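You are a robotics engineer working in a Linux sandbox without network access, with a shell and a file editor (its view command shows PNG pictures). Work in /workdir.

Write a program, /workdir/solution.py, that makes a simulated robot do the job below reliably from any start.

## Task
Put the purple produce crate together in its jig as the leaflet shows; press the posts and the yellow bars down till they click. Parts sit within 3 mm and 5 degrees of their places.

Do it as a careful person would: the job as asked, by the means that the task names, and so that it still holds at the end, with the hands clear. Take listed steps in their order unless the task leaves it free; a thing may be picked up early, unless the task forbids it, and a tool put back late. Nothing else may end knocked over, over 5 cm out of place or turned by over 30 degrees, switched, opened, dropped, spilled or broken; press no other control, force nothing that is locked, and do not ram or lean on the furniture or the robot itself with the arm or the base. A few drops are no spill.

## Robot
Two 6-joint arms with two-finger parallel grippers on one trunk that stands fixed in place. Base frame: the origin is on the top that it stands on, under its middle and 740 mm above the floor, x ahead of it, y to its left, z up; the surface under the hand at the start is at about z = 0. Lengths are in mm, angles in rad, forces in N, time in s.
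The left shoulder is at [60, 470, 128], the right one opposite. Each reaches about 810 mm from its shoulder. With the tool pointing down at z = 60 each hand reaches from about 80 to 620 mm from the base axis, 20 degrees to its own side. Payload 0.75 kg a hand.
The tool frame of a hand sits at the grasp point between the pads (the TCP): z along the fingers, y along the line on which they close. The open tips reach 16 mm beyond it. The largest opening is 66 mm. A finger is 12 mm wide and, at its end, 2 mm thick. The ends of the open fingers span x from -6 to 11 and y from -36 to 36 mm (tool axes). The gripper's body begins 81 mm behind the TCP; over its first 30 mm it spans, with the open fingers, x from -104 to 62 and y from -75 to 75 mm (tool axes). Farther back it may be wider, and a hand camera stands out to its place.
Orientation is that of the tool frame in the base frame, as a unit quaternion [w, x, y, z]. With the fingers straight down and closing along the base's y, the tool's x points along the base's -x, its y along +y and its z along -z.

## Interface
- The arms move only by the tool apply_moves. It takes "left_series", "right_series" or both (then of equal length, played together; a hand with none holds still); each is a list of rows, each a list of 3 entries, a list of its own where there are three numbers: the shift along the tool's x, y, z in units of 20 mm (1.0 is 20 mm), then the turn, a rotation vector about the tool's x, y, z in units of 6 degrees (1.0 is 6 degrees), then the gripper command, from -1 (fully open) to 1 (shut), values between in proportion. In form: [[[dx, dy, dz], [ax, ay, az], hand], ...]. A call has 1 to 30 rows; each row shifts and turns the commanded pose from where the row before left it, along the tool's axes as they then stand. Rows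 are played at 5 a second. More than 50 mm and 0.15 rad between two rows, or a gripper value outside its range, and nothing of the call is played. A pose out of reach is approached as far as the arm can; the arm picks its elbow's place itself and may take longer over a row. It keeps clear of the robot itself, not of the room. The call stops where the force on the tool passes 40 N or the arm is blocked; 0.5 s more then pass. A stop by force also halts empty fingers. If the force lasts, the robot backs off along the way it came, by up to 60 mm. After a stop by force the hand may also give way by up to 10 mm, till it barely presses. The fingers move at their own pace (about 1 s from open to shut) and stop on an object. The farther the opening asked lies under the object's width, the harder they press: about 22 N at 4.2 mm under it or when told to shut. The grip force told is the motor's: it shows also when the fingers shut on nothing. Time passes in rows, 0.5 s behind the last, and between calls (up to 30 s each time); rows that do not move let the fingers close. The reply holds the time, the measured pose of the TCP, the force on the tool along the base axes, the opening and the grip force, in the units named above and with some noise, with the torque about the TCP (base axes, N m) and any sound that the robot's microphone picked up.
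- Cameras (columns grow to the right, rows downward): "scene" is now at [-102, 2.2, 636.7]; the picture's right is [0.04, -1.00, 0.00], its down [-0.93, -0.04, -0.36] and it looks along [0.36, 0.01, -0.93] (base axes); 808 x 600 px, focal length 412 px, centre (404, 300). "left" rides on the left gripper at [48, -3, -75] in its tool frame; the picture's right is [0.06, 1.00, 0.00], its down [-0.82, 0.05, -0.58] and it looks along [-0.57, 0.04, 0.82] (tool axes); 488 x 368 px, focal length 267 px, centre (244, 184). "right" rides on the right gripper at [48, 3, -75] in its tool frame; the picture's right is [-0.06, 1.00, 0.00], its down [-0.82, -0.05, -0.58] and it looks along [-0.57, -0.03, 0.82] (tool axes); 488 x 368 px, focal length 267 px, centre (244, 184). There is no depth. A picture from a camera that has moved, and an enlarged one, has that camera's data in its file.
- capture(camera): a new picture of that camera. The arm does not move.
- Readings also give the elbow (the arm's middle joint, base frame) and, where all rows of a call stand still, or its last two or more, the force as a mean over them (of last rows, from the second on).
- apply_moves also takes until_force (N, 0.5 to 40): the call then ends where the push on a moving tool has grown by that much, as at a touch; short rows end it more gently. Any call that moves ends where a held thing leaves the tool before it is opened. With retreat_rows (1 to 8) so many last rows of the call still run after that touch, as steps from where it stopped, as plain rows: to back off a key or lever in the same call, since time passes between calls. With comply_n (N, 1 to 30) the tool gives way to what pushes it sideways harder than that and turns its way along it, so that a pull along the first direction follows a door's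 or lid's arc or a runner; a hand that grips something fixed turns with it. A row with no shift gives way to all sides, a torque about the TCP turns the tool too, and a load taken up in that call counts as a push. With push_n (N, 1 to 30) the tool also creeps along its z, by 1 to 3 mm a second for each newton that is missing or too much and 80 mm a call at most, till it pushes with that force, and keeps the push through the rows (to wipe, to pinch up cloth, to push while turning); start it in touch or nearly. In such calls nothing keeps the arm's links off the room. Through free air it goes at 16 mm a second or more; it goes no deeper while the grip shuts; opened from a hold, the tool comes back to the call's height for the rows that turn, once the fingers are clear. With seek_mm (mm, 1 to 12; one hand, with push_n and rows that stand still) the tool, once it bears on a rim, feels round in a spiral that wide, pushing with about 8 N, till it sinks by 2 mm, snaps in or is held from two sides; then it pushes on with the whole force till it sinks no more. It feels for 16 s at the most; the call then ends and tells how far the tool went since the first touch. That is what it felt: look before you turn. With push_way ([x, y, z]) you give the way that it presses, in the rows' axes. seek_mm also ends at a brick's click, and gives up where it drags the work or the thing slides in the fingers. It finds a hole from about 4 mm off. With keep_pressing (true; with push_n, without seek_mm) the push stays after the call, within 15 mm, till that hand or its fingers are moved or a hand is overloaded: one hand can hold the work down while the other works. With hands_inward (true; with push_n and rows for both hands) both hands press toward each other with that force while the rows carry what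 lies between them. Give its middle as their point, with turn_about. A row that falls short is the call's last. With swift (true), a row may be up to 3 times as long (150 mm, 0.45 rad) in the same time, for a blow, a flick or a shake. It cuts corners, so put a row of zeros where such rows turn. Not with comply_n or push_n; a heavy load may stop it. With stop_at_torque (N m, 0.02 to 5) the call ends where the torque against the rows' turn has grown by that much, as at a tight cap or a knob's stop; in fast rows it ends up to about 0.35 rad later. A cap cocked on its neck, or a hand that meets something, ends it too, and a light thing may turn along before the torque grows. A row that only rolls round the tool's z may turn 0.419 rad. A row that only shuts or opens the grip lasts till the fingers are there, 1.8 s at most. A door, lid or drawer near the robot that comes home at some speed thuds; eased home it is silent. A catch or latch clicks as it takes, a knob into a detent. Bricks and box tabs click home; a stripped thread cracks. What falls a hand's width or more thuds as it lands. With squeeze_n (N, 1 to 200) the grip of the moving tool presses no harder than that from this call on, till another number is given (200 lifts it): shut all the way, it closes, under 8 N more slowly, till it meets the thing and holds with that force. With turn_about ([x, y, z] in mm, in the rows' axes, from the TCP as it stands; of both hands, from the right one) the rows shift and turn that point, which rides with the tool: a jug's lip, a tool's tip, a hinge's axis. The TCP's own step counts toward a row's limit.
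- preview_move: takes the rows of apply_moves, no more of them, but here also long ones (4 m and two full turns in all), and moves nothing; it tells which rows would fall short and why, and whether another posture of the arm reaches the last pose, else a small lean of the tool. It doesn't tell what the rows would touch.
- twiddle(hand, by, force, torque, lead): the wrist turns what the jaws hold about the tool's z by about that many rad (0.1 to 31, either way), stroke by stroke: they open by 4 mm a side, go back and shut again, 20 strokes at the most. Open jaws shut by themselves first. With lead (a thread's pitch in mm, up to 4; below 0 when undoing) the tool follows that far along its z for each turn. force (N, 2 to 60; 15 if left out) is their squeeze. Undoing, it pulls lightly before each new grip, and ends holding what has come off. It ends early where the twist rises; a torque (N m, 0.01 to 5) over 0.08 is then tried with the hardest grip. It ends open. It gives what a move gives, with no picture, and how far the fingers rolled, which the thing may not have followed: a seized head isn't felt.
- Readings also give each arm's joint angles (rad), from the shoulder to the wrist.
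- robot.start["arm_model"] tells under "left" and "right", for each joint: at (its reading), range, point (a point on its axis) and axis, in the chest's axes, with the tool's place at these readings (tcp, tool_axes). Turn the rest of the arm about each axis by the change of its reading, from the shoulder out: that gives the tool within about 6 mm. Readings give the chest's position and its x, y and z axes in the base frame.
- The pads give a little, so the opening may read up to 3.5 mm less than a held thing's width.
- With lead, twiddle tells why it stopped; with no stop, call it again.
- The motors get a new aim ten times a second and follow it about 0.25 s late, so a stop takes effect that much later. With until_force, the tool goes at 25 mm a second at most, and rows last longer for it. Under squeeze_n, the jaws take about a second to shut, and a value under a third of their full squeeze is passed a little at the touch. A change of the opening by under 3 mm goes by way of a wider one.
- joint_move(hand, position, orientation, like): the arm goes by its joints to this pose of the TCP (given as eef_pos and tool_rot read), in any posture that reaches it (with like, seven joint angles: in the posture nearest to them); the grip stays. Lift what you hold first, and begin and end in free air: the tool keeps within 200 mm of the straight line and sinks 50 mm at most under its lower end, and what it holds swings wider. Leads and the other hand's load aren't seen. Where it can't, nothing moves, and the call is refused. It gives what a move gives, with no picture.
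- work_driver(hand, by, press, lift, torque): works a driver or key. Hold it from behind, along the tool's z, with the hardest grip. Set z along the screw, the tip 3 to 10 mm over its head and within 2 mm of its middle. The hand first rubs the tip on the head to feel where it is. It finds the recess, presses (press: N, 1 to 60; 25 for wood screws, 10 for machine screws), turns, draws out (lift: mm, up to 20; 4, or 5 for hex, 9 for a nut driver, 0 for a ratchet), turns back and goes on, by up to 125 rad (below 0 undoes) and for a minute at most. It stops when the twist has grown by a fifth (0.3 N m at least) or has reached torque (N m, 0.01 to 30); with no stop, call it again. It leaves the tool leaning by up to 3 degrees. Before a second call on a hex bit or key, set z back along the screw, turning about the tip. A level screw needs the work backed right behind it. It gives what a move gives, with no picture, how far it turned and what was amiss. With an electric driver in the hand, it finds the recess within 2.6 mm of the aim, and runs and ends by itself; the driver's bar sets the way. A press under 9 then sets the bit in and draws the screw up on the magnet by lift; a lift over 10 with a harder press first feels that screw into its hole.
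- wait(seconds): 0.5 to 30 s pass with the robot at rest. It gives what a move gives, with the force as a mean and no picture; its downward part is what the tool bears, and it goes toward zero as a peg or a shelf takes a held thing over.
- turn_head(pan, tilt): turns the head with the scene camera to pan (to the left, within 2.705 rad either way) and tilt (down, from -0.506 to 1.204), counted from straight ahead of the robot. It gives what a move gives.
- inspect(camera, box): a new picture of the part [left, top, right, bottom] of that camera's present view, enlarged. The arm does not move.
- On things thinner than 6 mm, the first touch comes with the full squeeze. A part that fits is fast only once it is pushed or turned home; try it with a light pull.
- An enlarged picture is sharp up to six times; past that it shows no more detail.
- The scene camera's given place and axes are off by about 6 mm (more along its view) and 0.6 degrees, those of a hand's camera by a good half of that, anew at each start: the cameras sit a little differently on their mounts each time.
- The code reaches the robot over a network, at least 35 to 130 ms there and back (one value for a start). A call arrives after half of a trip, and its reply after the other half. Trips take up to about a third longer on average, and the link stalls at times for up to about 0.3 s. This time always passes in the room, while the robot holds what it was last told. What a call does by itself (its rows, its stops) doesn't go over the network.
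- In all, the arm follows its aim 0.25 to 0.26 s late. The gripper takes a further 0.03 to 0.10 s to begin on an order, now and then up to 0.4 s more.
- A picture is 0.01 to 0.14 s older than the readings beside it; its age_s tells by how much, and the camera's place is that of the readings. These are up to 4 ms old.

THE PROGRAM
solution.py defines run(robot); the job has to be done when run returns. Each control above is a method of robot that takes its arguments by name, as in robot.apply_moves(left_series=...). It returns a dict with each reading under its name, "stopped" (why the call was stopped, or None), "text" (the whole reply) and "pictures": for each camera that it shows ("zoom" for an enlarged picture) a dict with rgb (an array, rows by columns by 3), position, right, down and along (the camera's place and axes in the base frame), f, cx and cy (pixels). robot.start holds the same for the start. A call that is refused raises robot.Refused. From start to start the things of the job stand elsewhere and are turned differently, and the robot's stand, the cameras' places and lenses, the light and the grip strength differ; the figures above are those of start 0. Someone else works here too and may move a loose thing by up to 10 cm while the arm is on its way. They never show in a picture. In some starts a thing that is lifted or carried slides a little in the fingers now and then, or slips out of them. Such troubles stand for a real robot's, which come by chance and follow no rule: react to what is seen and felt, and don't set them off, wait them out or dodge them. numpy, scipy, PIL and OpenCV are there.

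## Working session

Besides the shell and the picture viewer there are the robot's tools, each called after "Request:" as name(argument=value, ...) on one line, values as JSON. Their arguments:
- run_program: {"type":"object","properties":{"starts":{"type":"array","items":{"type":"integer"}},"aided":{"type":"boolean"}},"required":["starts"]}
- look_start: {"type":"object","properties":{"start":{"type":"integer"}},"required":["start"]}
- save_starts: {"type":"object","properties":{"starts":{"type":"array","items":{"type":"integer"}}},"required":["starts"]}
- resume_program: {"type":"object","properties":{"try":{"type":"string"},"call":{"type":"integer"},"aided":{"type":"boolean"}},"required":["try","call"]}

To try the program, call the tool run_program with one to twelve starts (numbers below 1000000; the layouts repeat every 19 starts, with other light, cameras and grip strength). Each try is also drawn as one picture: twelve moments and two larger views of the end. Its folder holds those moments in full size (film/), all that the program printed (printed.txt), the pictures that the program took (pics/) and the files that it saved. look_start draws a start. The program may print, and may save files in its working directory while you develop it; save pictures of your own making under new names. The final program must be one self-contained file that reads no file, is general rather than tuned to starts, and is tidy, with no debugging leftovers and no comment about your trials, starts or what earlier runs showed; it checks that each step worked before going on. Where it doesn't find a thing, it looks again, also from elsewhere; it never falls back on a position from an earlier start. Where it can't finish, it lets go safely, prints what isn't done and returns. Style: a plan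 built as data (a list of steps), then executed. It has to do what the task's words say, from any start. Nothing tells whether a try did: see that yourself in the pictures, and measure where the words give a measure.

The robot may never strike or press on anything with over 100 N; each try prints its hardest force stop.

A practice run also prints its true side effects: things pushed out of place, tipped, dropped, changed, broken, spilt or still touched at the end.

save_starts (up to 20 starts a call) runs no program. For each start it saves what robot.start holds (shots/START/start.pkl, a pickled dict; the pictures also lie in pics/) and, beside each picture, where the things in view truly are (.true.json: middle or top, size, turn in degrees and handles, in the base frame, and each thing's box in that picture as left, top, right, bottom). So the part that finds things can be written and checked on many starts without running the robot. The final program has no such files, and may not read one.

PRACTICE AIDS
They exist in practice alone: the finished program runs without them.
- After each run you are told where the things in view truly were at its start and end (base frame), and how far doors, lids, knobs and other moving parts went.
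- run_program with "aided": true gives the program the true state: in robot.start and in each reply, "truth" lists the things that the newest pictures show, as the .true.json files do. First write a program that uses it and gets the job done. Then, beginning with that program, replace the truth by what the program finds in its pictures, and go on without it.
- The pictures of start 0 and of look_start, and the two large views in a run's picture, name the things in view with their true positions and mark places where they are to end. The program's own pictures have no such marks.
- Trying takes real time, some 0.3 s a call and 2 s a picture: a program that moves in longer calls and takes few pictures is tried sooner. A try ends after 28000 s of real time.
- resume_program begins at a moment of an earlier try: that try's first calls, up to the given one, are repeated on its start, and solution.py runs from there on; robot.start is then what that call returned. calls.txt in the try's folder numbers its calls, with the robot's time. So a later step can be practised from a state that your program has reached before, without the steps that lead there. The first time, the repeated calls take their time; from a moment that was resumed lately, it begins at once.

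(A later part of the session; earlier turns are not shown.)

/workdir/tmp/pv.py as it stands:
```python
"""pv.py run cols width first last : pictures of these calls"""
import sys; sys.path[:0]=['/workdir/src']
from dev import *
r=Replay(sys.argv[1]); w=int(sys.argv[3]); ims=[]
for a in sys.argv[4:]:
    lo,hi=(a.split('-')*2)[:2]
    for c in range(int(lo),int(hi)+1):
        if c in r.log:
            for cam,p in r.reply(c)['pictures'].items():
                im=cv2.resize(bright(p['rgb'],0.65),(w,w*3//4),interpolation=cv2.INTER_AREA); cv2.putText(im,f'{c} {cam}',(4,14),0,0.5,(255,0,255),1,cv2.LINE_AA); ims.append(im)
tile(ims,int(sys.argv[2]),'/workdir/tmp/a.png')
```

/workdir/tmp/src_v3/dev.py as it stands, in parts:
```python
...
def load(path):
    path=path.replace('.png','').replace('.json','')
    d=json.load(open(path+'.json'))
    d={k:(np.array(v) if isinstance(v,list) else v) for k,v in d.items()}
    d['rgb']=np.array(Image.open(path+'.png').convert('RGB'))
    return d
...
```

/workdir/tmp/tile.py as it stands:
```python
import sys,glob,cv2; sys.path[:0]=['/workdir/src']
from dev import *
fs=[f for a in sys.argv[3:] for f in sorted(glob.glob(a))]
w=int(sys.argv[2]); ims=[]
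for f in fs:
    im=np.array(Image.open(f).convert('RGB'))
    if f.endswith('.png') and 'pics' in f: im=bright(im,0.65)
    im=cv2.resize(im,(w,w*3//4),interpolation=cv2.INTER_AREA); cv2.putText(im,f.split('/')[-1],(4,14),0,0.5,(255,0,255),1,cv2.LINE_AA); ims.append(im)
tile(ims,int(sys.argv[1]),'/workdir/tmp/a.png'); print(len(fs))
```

View /workdir/tmp/a.png

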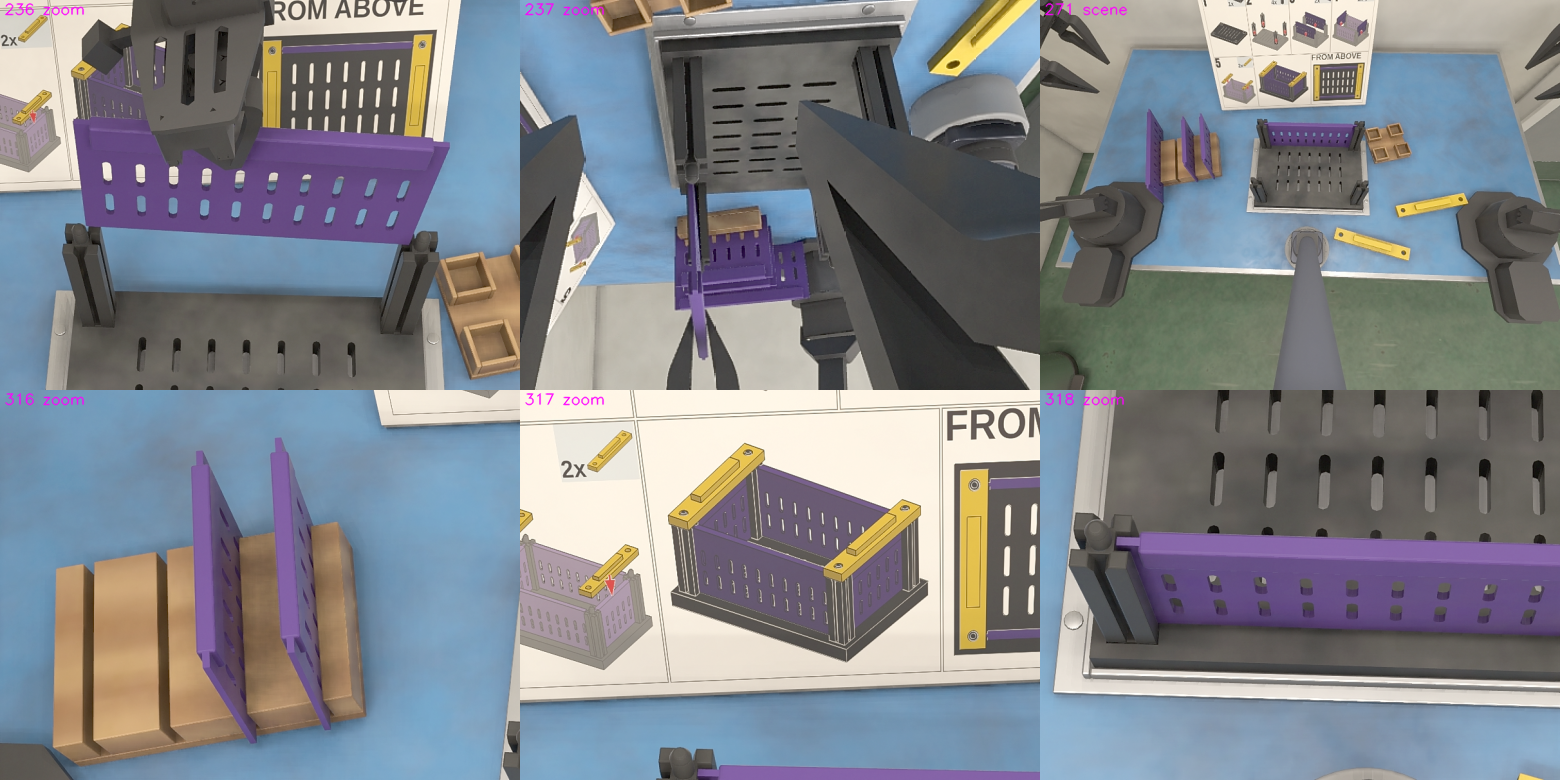

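```bash
cd /workdir; grep -l -E 'LOST|slipped' runs/01*/log.txt | while read f; do echo "== $f"; grep -n -B6 -m2 -E 'LOST|slipped' $f | grep -v -E 'find_hand|settle' | cut -c1-140 | tail -7; done; ls -d runs/01[4-8]* | wc -l
```

```text
== runs/011_start0/log.txt
6-[337 595s]    glide [-2.29  2.27  2.64] [0.56 0.78 2.15] [0 1 1 8 0 0] [ -9.14  -2.63  -1.13   4.48  -2.51 -13.5 ] [-1.3  0.3  2. ]
7-[338 595s] aim_at bar 1 {'bar 1': 0.85} tool [ 0.42 -0.1  -0.5   0.    0.02  0.01] part [ 0.06  0.   -0.02  0.01 -0.03  0.06]
10-[341 601s] gripped bar 1 27.1 miss [1.07 0.71 1.89 0.27 0.31 0.25]
11-[342 603s]    glide [-6.18  3.81 -0.89] [0.02 1.03 0.26] [8 0 0 8 1 8] [  3.57 -24.5  -13.35  -3.63   0.89   1.98] [-0.5 -0.6 -4. ]
12:[342 603s] TROUBLE bar 1 slipped out
== runs/016_start44/log.txt
470-[400 693s]    glide [1.06 0.82 0.82] [-0.25 -0.03  0.23] [ 0 -1 -1  0  1  0] [  3.7  -11.36 -20.14  -1.25   7.9    1.71] [ 0.5 -0.3 -3.6
471-[401 695s]    glide [1.67 0.56 0.38] [-0.05  0.46 -0.52] [ 0 -1  1  0 -1 -1] [  1.52 -12.39  -1.53  -1.69  -4.11   3.65] [-1.   4.7 -0.7
472-[402 697s]    said stopped in row 9 (right hand): the held thing left the tool; the commanded pose is now the measured one
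473-[402 697s] TROUBLE the right bar stopped in row 9 (right hand): the held thing left the tool; the commanded pose is now the measured one
474-[406 699s]    anchor left True [ 0.2  -0.64  0.41 -0.37 -1.74  0.13]
475-[408 701s]    go [ 1.69 -0.34  3.28]
476:[408 701s] LOST bar 2 0.0
== runs/016_start50/log.txt
264-[227 395s] gripped long wall 2 9.3 miss [ 0.45 -0.53  0.09  0.16 -0.18 -0.06]
265-[227 395s] way_out [16.  0.  0.  0.  0.  0.]
266-[228 398s]    glide [ 0.23  0.19 -0.29] [-0.25  0.13 -0.08] [ 0 -1 -1  1  1 -1] [ -3.29 -11.2  -18.84   1.8    0.44  -7.45] [ 0.2  0.2 -
267-[229 399s]    glide [ 0.61 -1.2  -0.06] [-0.06 -0.05 -0.15] [-1  1 -1  1 -1 -1] [-13.38  -1.21 -20.01   2.72  -4.11 -16.01] [-3.6  1.6 -
268-[230 401s]    said stopped in row 7 (left hand): the held thing left the tool; the commanded pose is now the measured one
269-[230 401s] TROUBLE the near long wall stopped in row 7 (left hand): the held thing left the tool; the commanded pose is now the measured
270:[233 401s] LOST long wall 2 0.1
== runs/018_start52/log.txt
205-[194 354s] SLID post 2 0.66 0.74 [ 0.94 -0.5  -3.2  -0.34 -0.55 -0.81]
206-[194 354s] measure post 2 [0.66, 0.74, 0.76, 0.82] hold [ 0.65 -0.38 -3.42 -0.22 -0.32 -0.86] tool [-0.68  0.68 -1.04 -0.14  0.03  0.14]
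207-[195 359s]    go [ 3.21 -0.67  0.93]
208:[195 359s] TROUBLE the near right post post 2 slipped
209-[199 360s]    said stopped in row 1 (right hand): the held thing left the tool; the commanded pose is now the measured one
210-[199 360s]    anchor left True [0. 0. 0. 0. 0. 0.]
211:[200 361s] LOST post 2 0.0
28
```

```bash
cd /workdir; awk -F'[][ ]' '$2>=140 && $2<=400' runs/022_start1/log.txt | grep -E 'stock|find_holder|STEP|INJ|stray|TROUBLE|best_way|way_out|aim_at (long|short)' | cut -c1-210; python3 tmp/pv.py 022_start1 3 520 154-155 270-274 332
```

```text
[144 280s] INJECTED post 2 3 9
[145 282s] TROUBLE the near left post post 2 slipped out of the left hand
[151 297s] #### STEP 1 the near left post
[159 300s] fit_stray post 2 [0.67, 0.47, 0.67, 0.47, 0.27, 0.19] 0.67 [142.16 165.74  14.3   60.5   76.29  64.08]
[159 300s] best_way post 2 left 33.93 [   2.9     0.     18.78   -0.   -105.     -0.  ] 24
[170 344s] way_out [ 0.  0.  0. -0. -0. -0.]
[205 417s] best_way post 2 left 0.29 [  0.   0.  60.   0. -15.   0.] 24
[213 432s] way_out [ 0.  0.  0.  0.  0. -0.]
[231 466s] #### STEP 2 the far right post
[233 466s] stock {'post 1': 0.82, 'post 4': 0.84}
[233 466s] best_way post 4 right 0.02 [ 0.  0. 60.  0.  0.  0.] 24
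[242 483s] way_out [0. 0. 0. 0. 0. 0.]
[260 514s] #### STEP 3 the near right post
[262 514s] stock {'post 1': 0.82}
[262 514s] best_way post 1 right 0.01 [ 0.  0. 60.  0.  0.  0.] 24
[269 528s] way_out [ 0.  0.  0. -0. -0.  0.]
[288 561s] #### STEP 4 the far long wall
[290 561s] stock {'short wall 1': 0.45, 'short wall 2': 0.35, 'long wall 1': 0.45, 'long wall 2': 0.35}
[291 561s] find_holder stand [0.42, 0.23, 0.42, 0.2, 0.54, 0.21, 0.41, 0.16] {'short wall 1': 0.56, 'short wall 2': 0.71, 'long wall 1': 0.46, 'long wall 2': 0.44} [165.26 284.73  -0.02   0.     0.01  22.52]
[291 561s] best_way long wall 2 left 2.27 [-15.     0.    69.97   0.   -16.     0.  ] 10
[296 580s] aim_at long wall 2 {'short wall 1': 0.37, 'long wall 1': 0.23, 'long wall 2': 0.64, 'short wall 2': 0.34} tool [ 0.29  2.29 -0.2  -0.09  0.03 -0.09] part [ 0.   -0.57 -0.    0.92  0.   -0.13]
[299 585s] aim_at long wall 2 {'short wall 1': 0.0, 'long wall 1': 0.12, 'long wall 2': 0.8, 'short wall 2': 0.15} tool [ 0.02  0.08 -1.22  0.01 -0.13  0.  ] part [-0.01 -0.1  -0.03  0.16  0.18  0.05]
[301 588s] way_out [ 0.  0.  0. -0. -0.  0.]
[330 635s] #### STEP 5 the near long wall
[332 635s] stock {'short wall 1': 0.56, 'short wall 2': 0.76, 'long wall 1': 0.58}
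[333 635s] find_holder stand [0.43, 0.17, 0.42, 0.16, 0.41, 0.14, 0.42, 0.16] {'short wall 1': 0.55, 'short wall 2': 0.26, 'long wall 1': 0.49} [166.66 282.42   0.     0.     0.    22.33]
[334 635s] find_holder stand [0.18, 0.18, 0.28, 0.27, 0.27, 0.27, 0.19, 0.22] {'short wall 1': 0.32, 'short wall 2': 0.23, 'long wall 1': 0.3} [276.93  22.85  -0.    -0.    -0.    90.96]
[334 635s] best_way long wall 1 left 2.78 [-15.   0.  69.   0.   0.   0.] 10
[337 648s] aim_at long wall 1 {'long wall 1': 0.9, 'short wall 2': 0.36} tool [-0.25 -0.65  0.25  0.06 -0.07 -0.09] part [-0.01 -0.02 -0.    0.04  0.04 -0.32]
[340 652s] aim_at long wall 1 {'long wall 1': 0.89, 'short wall 2': 0.33} tool [-0.1   0.12 -0.07 -0.02 -0.05 -0.03] part [-0.   -0.05 -0.02  0.08  0.05 -0.02]
[341 653s] way_out [ 0.  0.  0. -0. -0. -0.]
[370 698s] #### STEP 6 the left short wall
[378 701s] fit_stray short wall 1 [0.35, 0.3, 0.47, 0.5, 0.27, 0.31, 0.23, 0.4, 0.0, 0.3] 0.5 [261.45 -33.86  83.58 121.8  123.8    1.2 ]
[378 701s] best_way short wall 1 right 16.64 [ 45.72   0.    12.9    0.   165.     0.  ] 4
[381 738s] aim_at short wall 1 {'short wall 1': 0.86} tool [ 0.02 -1.15  0.04  0.13  0.01  0.02] part [-0.    0.47 -0.01 -0.    0.    0.25]
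[384 742s] aim_at short wall 1 {'short wall 1': 0.44} tool [ 0.09 -0.45  0.06 -0.03  0.01 -0.04] part [-0.03  0.18 -0.03  0.07  0.01  0.33]
[384 742s] TROUBLE the left short wall short wall 1 is not where it was
[389 753s] #### STEP 6 the left short wall
[398 756s] fit_stray short wall 1 [0.46, 0.28, 0.15, 0.25, 0.29, 0.4, 0.37, 0.36, 0.58, 0.33] 0.58 [261.62 -25.27  72.72  -1.96  -4.15 -89.24]
[398 756s] best_way short wall 1 left 2.09 [-15.     0.    71.53   0.   -26.     0.  ] 10
```

View /workdir/tmp/a.png

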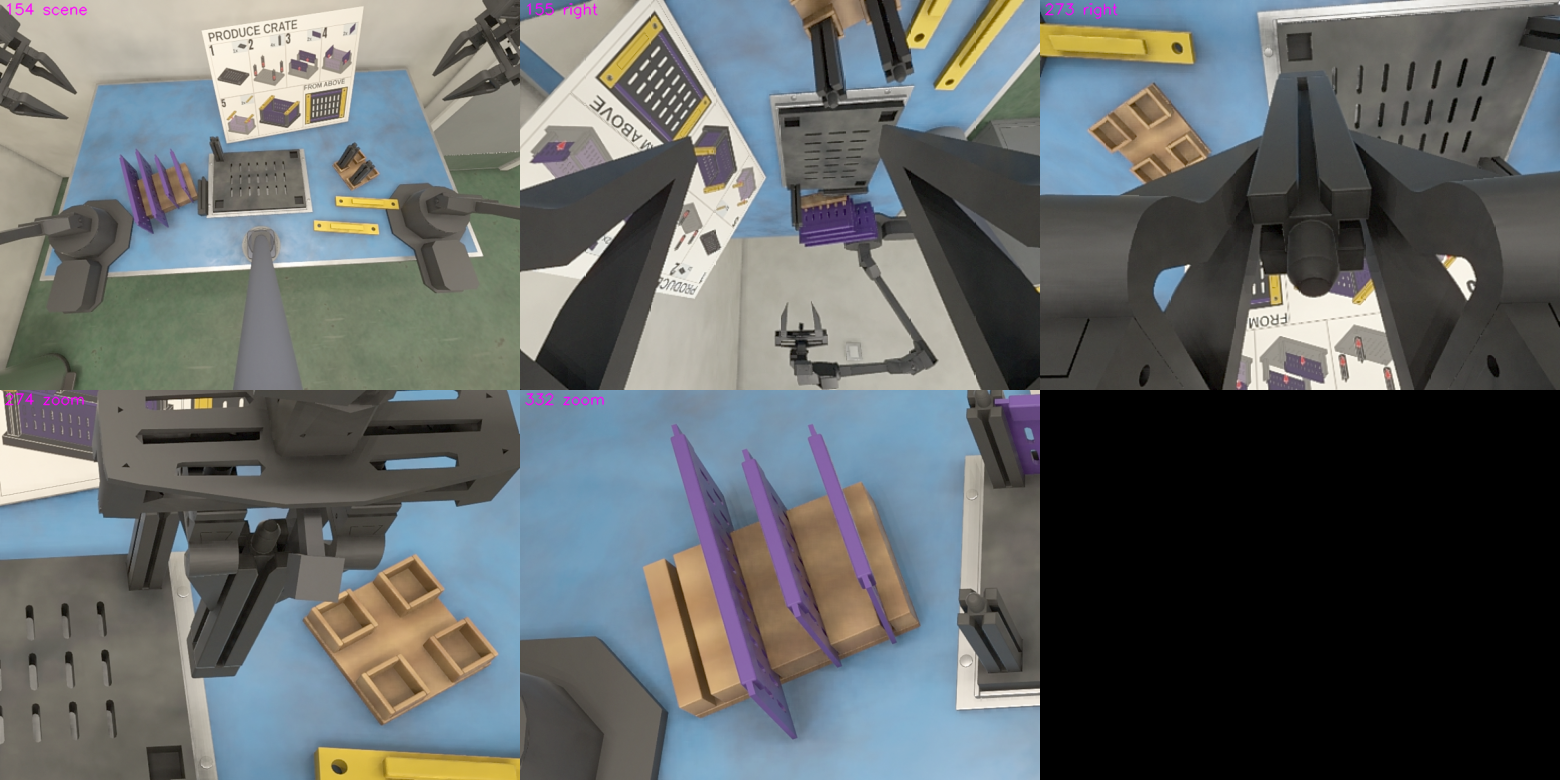

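```bash
cd /workdir; awk -F'[][ ]' '$2>=420 && $2<=476' runs/022_start0/log.txt | grep -v -E '   (go|anchor)|find_hand|outline|\]    \[' | sed -E 's/ +/ /g' | cut -c1-190; ls runs/022_start0/show | awk -F_ '$1>=420 && $1<=476' | tr '\n' ' '; python3 tmp/tile.py 2 780 runs/022_start0/show/0420_stray0.jpg runs/022_start0/show/042[5-9]_ok0.jpg runs/022_start0/show/043*_ok0.jpg runs/022_start1/show/0118_bad0.jpg
```

```text
[420 759s] fit_stray short wall 2 [0.45, 0.77, 0.47, 0.77] 0.77 [197.44 -52.65 27.3 -53.25 -85.83 89.58]
[420 759s] best_way short wall 2 right 43.45 [ 46.5 2. 85. -90. -0. -0. ] 18
[425 788s] aim_at short wall 2 {'short wall 2': 0.86} tool [ 0.18 0.08 -0.23 -0.06 0.01 -0.01] part [ 0.06 -0.09 0.03 -0.06 0.02 -0.1 ]
[426 790s] glide [-0.1 1.23 0.24] [ 0.16 -0.18 0.18] [ 0 1 1 1 -1 -1] [ 4.12 -7.55 1. 2.75 -3.08 -6.06] [0.2 1.2 2. ]
[427 792s] glide [-0.35 0.29 0.57] [ 0.05 -0.17 0.02] [ 1 1 1 0 -1 0] [ 4.47 -5.97 -2.39 4.6 -0.51 -7. ] [1.2 1. 2.8]
[428 792s] aim_at short wall 2 {'short wall 2': 0.86} tool [-0.2 0.04 -0.03 0.02 -0.01 0.04] part [-0.07 -0.01 0.02 0.11 0.03 -0.01]
[429 794s] glide [ 1.3 0.61 -2.27] [ 0.1 -0.1 -0.03] [ 0 1 1 0 -1 0] [ 3.15 -5.62 7.67 5.08 -11.37 -8.27] [ 1.9 0.6 11.3]
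[430 795s] clasp short wall 2 17.3 miss [ 2.22 1.01 -0.02 -0.17 0.33 -0.21]
[430 795s] way_out [0. 0. 0. 0. 0. 0.]
[431 798s] said heard: thud | stops so far: 1, the hardest at 40 N | stopped in row 11 (right hand): the held thing left the tool; the commanded pose is now the measured one
[431 798s] TROUBLE the right short wall short wall 2 slipped out of the right hand
[433 801s] LOST short wall 2 0.0
[436 811s] == checkpoint recovered 7
[436 811s] #### STEP 7 the right short wall
[444 814s] fit_stray short wall 2 [0.43, 0.0, 0.44, 0.8] 0.8 [196.94 -32.86 27.54 -53.1 -85.84 89.72]
[444 814s] best_way short wall 2 right 41.61 [ 46.5 2. 85. -90. -0. -0. ] 18
[448 842s] aim_at short wall 2 {'short wall 2': 0.88} tool [ 0.37 -0.12 -0.34 -0.06 0.05 -0.05] part [ 0.14 -0.14 -0.04 -0.05 0.06 -0.1 ]
[449 844s] glide [ 0.39 0.64 -1.22] [-0.02 -0.11 0.16] [ 0 1 1 0 -1 0] [ 1.22 -5.98 2.76 1.89 -5.46 -2.38] [0.1 1.4 2.3]
[450 846s] glide [-1. -0.35 -1.25] [0.09 0.02 0. ] [ 0 1 1 0 -1 -1] [ 3.23 -0.98 -3.27 0.48 -4.44 -2.52] [0.3 0.6 5.3]
[451 846s] aim_at short wall 2 {'short wall 2': 0.87} tool [-0.18 0.09 0.12 0.02 -0.02 0.03] part [-0.07 0.05 0.04 0.02 -0.02 0.01]
[452 848s] settle [-0.31 1.27 -3.11] [-0.13 0.46 0.31] [ 1 1 1 1 -1 1] [ 9.36 2.65 -0.88 -2.46 -2.81 8.24] [ 2.5 -0.8 9. ]
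[453 850s] settle [ 0.23 -0.26 -3.05] [-0.23 0.53 0.15] [ 1 1 1 1 -1 1] [ 8.41 9.62 -5.14 -4.81 0.43 8.14] [ 3. -3.8 10.5]
[454 852s] settle [ 0.57 2.46 -3.08] [-0.29 0.42 -0. ] [ 1 1 1 1 -1 1] [12. 7.32 3.3 -4.29 -2.23 12.75] [ 4.1 1.1 13.7]
[455 854s] glide [ 0.9 2.71 -10.73] [-0.55 0.86 0.23] [ 1 1 1 0 -1 1] [ 15.46 24.27 10.99 -8.7 -14.8 12.72] [ 4.1 -3.1 28.4]
[456 855s] clasp short wall 2 0.0 miss [ 0.99 2.74 -8.34 -0.65 0.93 0.23]
[456 855s] TROUBLE the right short wall the right fingers missed short wall 2
[462 873s] == checkpoint recovered 7
[462 873s] #### STEP 7 the right short wall
[463 873s] rested short wall 2 {'short wall 2': 0.9} [-0.18 -0.29 -0.36 0.35 0.09 -0.01]
[463 873s] best_way short wall 2 right 41.76 [ 46.5 2. 85. -90. -0. -0. ] 18
[467 891s] aim_at short wall 2 {'short wall 2': 0.87} tool [-0.01 -0.07 0.13 -0.01 0. -0.03] part [-0. 0.05 -0.03 -0.14 -0.1 0.06]
[468 892s] glide [-0.32 -0.67 5.62] [ 0.48 -0.75 0.02] [ 0 1 1 1 -1 -1] [-4.54 -8.46 -0.69 0.68 -2.68 -8.6 ] [0.4 0.9 2.2]
[469 894s] glide [ 0.12 -0.17 -1.22] [0.3 0.23 0.23] [ 0 1 1 1 -1 -1] [-1.71 3.74 1.85 -9.42 -6.75 -3.41] [ 2.2 3. 12.8]
[470 894s] aim_at short wall 2 {'short wall 2': 0.9} tool [ 0.08 0.25 0.16 -0. -0.01 -0.01] part [ 0.03 0.07 0.1 -0.07 -0.06 0. ]
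[471 896s] settle [ 0.29 1.54 -3.6 ] [-0.28 0.28 0.06] [ 1 1 1 1 -1 1] [11.9 8.24 5.17 -4.06 -6.92 10.99] [ 3.3 -1.9 11.2]
[472 898s] settle [ 1.84 2.51 -3.47] [-0.45 0.66 0.3 ] [ 1 1 1 1 -1 1] [13.5 9.86 9.4 -7.38 -2.33 9.13] [ 5. 4.1 15.8]
[473 900s] settle [ 1.12 1.48 -3.42] [-0.47 0.4 -0.11] [ 1 1 1 1 -1 1] [12.52 13.58 9.56 -4.85 -2.9 11.66] [ 7.5 3.7 17.4]
[474 902s] glide [ 1.44 1.44 -10.52] [-0.32 0.85 0.29] [ 0 1 1 0 -1 0] [ 16.66 28.49 18.76 -12.21 -19.29 13.09] [ 6. -0.6 30.8]
[475 904s] clasp short wall 2 0.0 miss [ 1.4 1.32 -7.91 -0.32 0.86 0.45]
[475 904s] TROUBLE the right short wall the right fingers missed short wall 2
0420_stray0.jpg 0420_stray1.jpg 0420_stray2.jpg 0425_ok0.jpg 0428_ok0.jpg 0444_stray0.jpg 0444_stray1.jpg 0444_stray2.jpg 0448_ok0.jpg 0451_ok0.jpg 0467_ok0.jpg 0470_ok0.jpg 4
```

View /workdir/tmp/a.png

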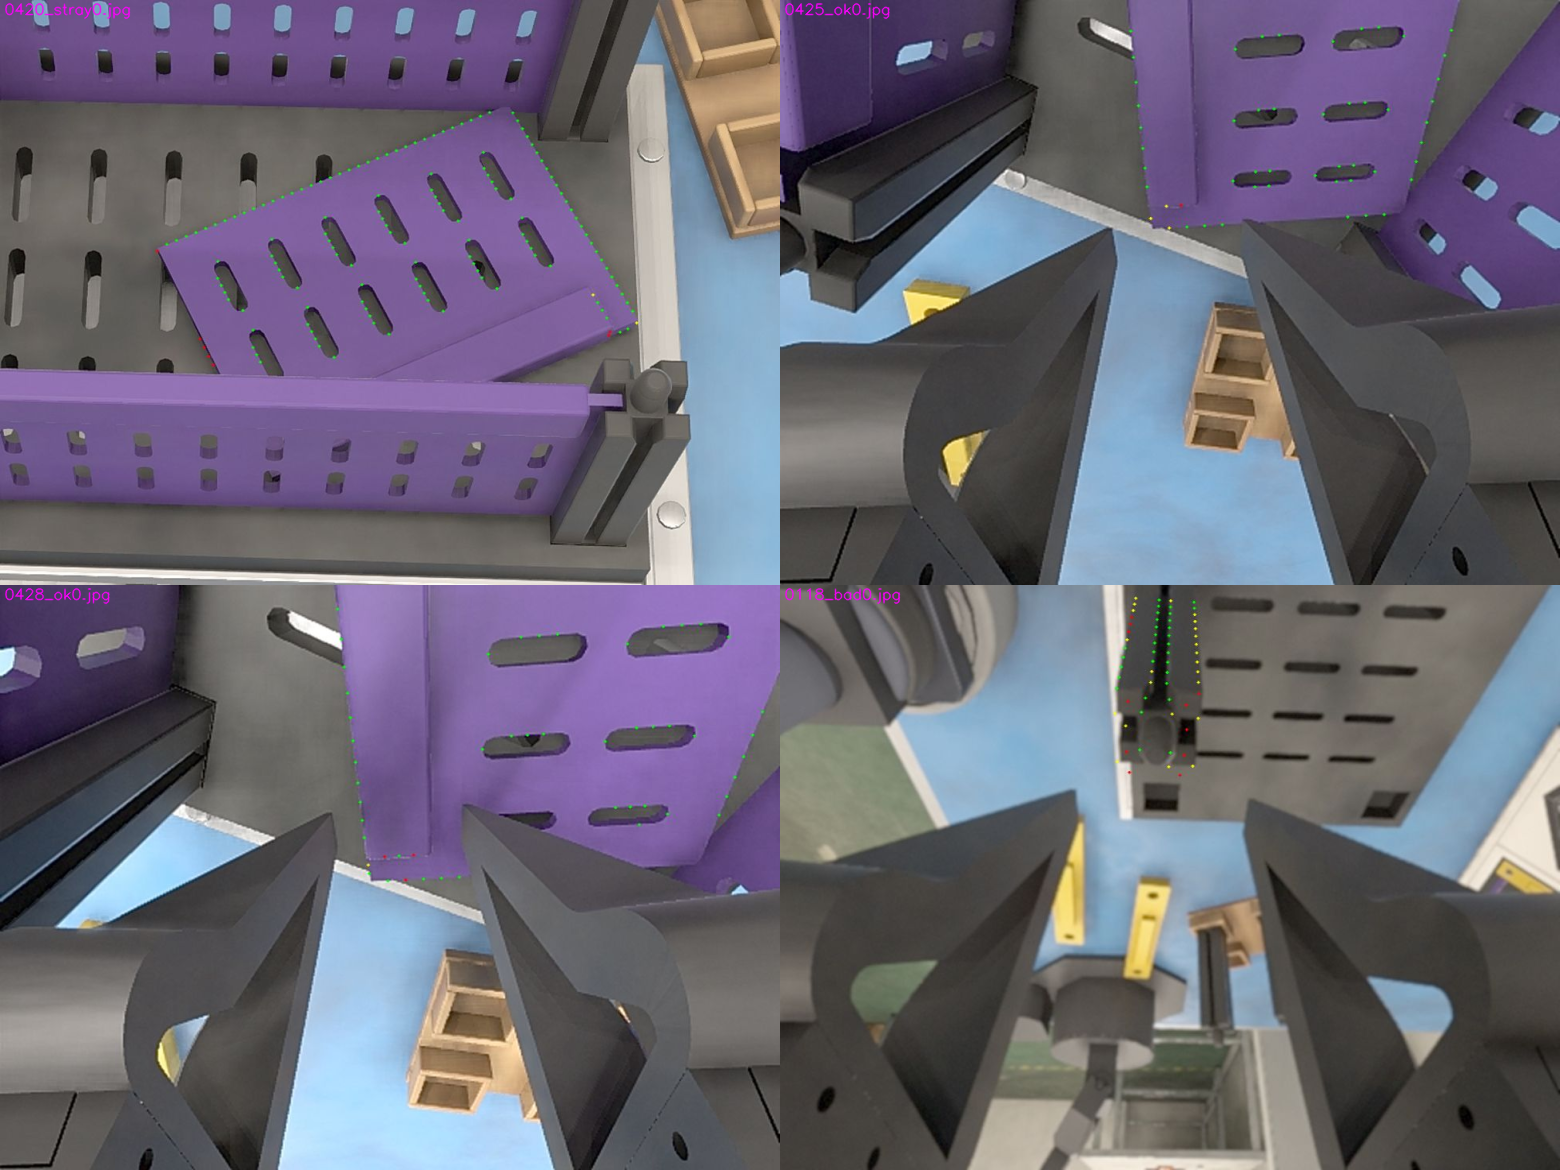

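```bash
cd /workdir; grep -E 'inspect long|inspect short' runs/022_start1/log.txt | cut -c1-150; python3 - <<'E'
import pickle,glob
d=pickle.load(open(sorted(glob.glob('runs/022_start1/ck_3*.pkl'))[0],'rb'))
print(d[2]['poses']['floor'].round(2))
E
python3 tmp/tile.py 2 700 runs/022_start1/show/0378_stray0.jpg runs/022_start1/show/0381_ok0.jpg
```

```text
[330 635s] inspect long wall 2 {'long wall 2': 0.8, 'floor': 0.83} [ 0.45  1.22 -0.29  0.23 -0.04  0.03]
[370 698s] inspect long wall 1 {'long wall 1': 0.91, 'floor': 0.85} [ 0.77  0.86 -0.15  0.01 -0.04  0.1 ]
[[ 1.0000e+00 -1.0000e-02  0.0000e+00  1.8491e+02]
 [ 1.0000e-02  1.0000e+00 -0.0000e+00  8.9000e-01]
 [-0.0000e+00  0.0000e+00  1.0000e+00  2.4000e+01]
 [ 0.0000e+00  0.0000e+00  0.0000e+00  1.0000e+00]]
2
```

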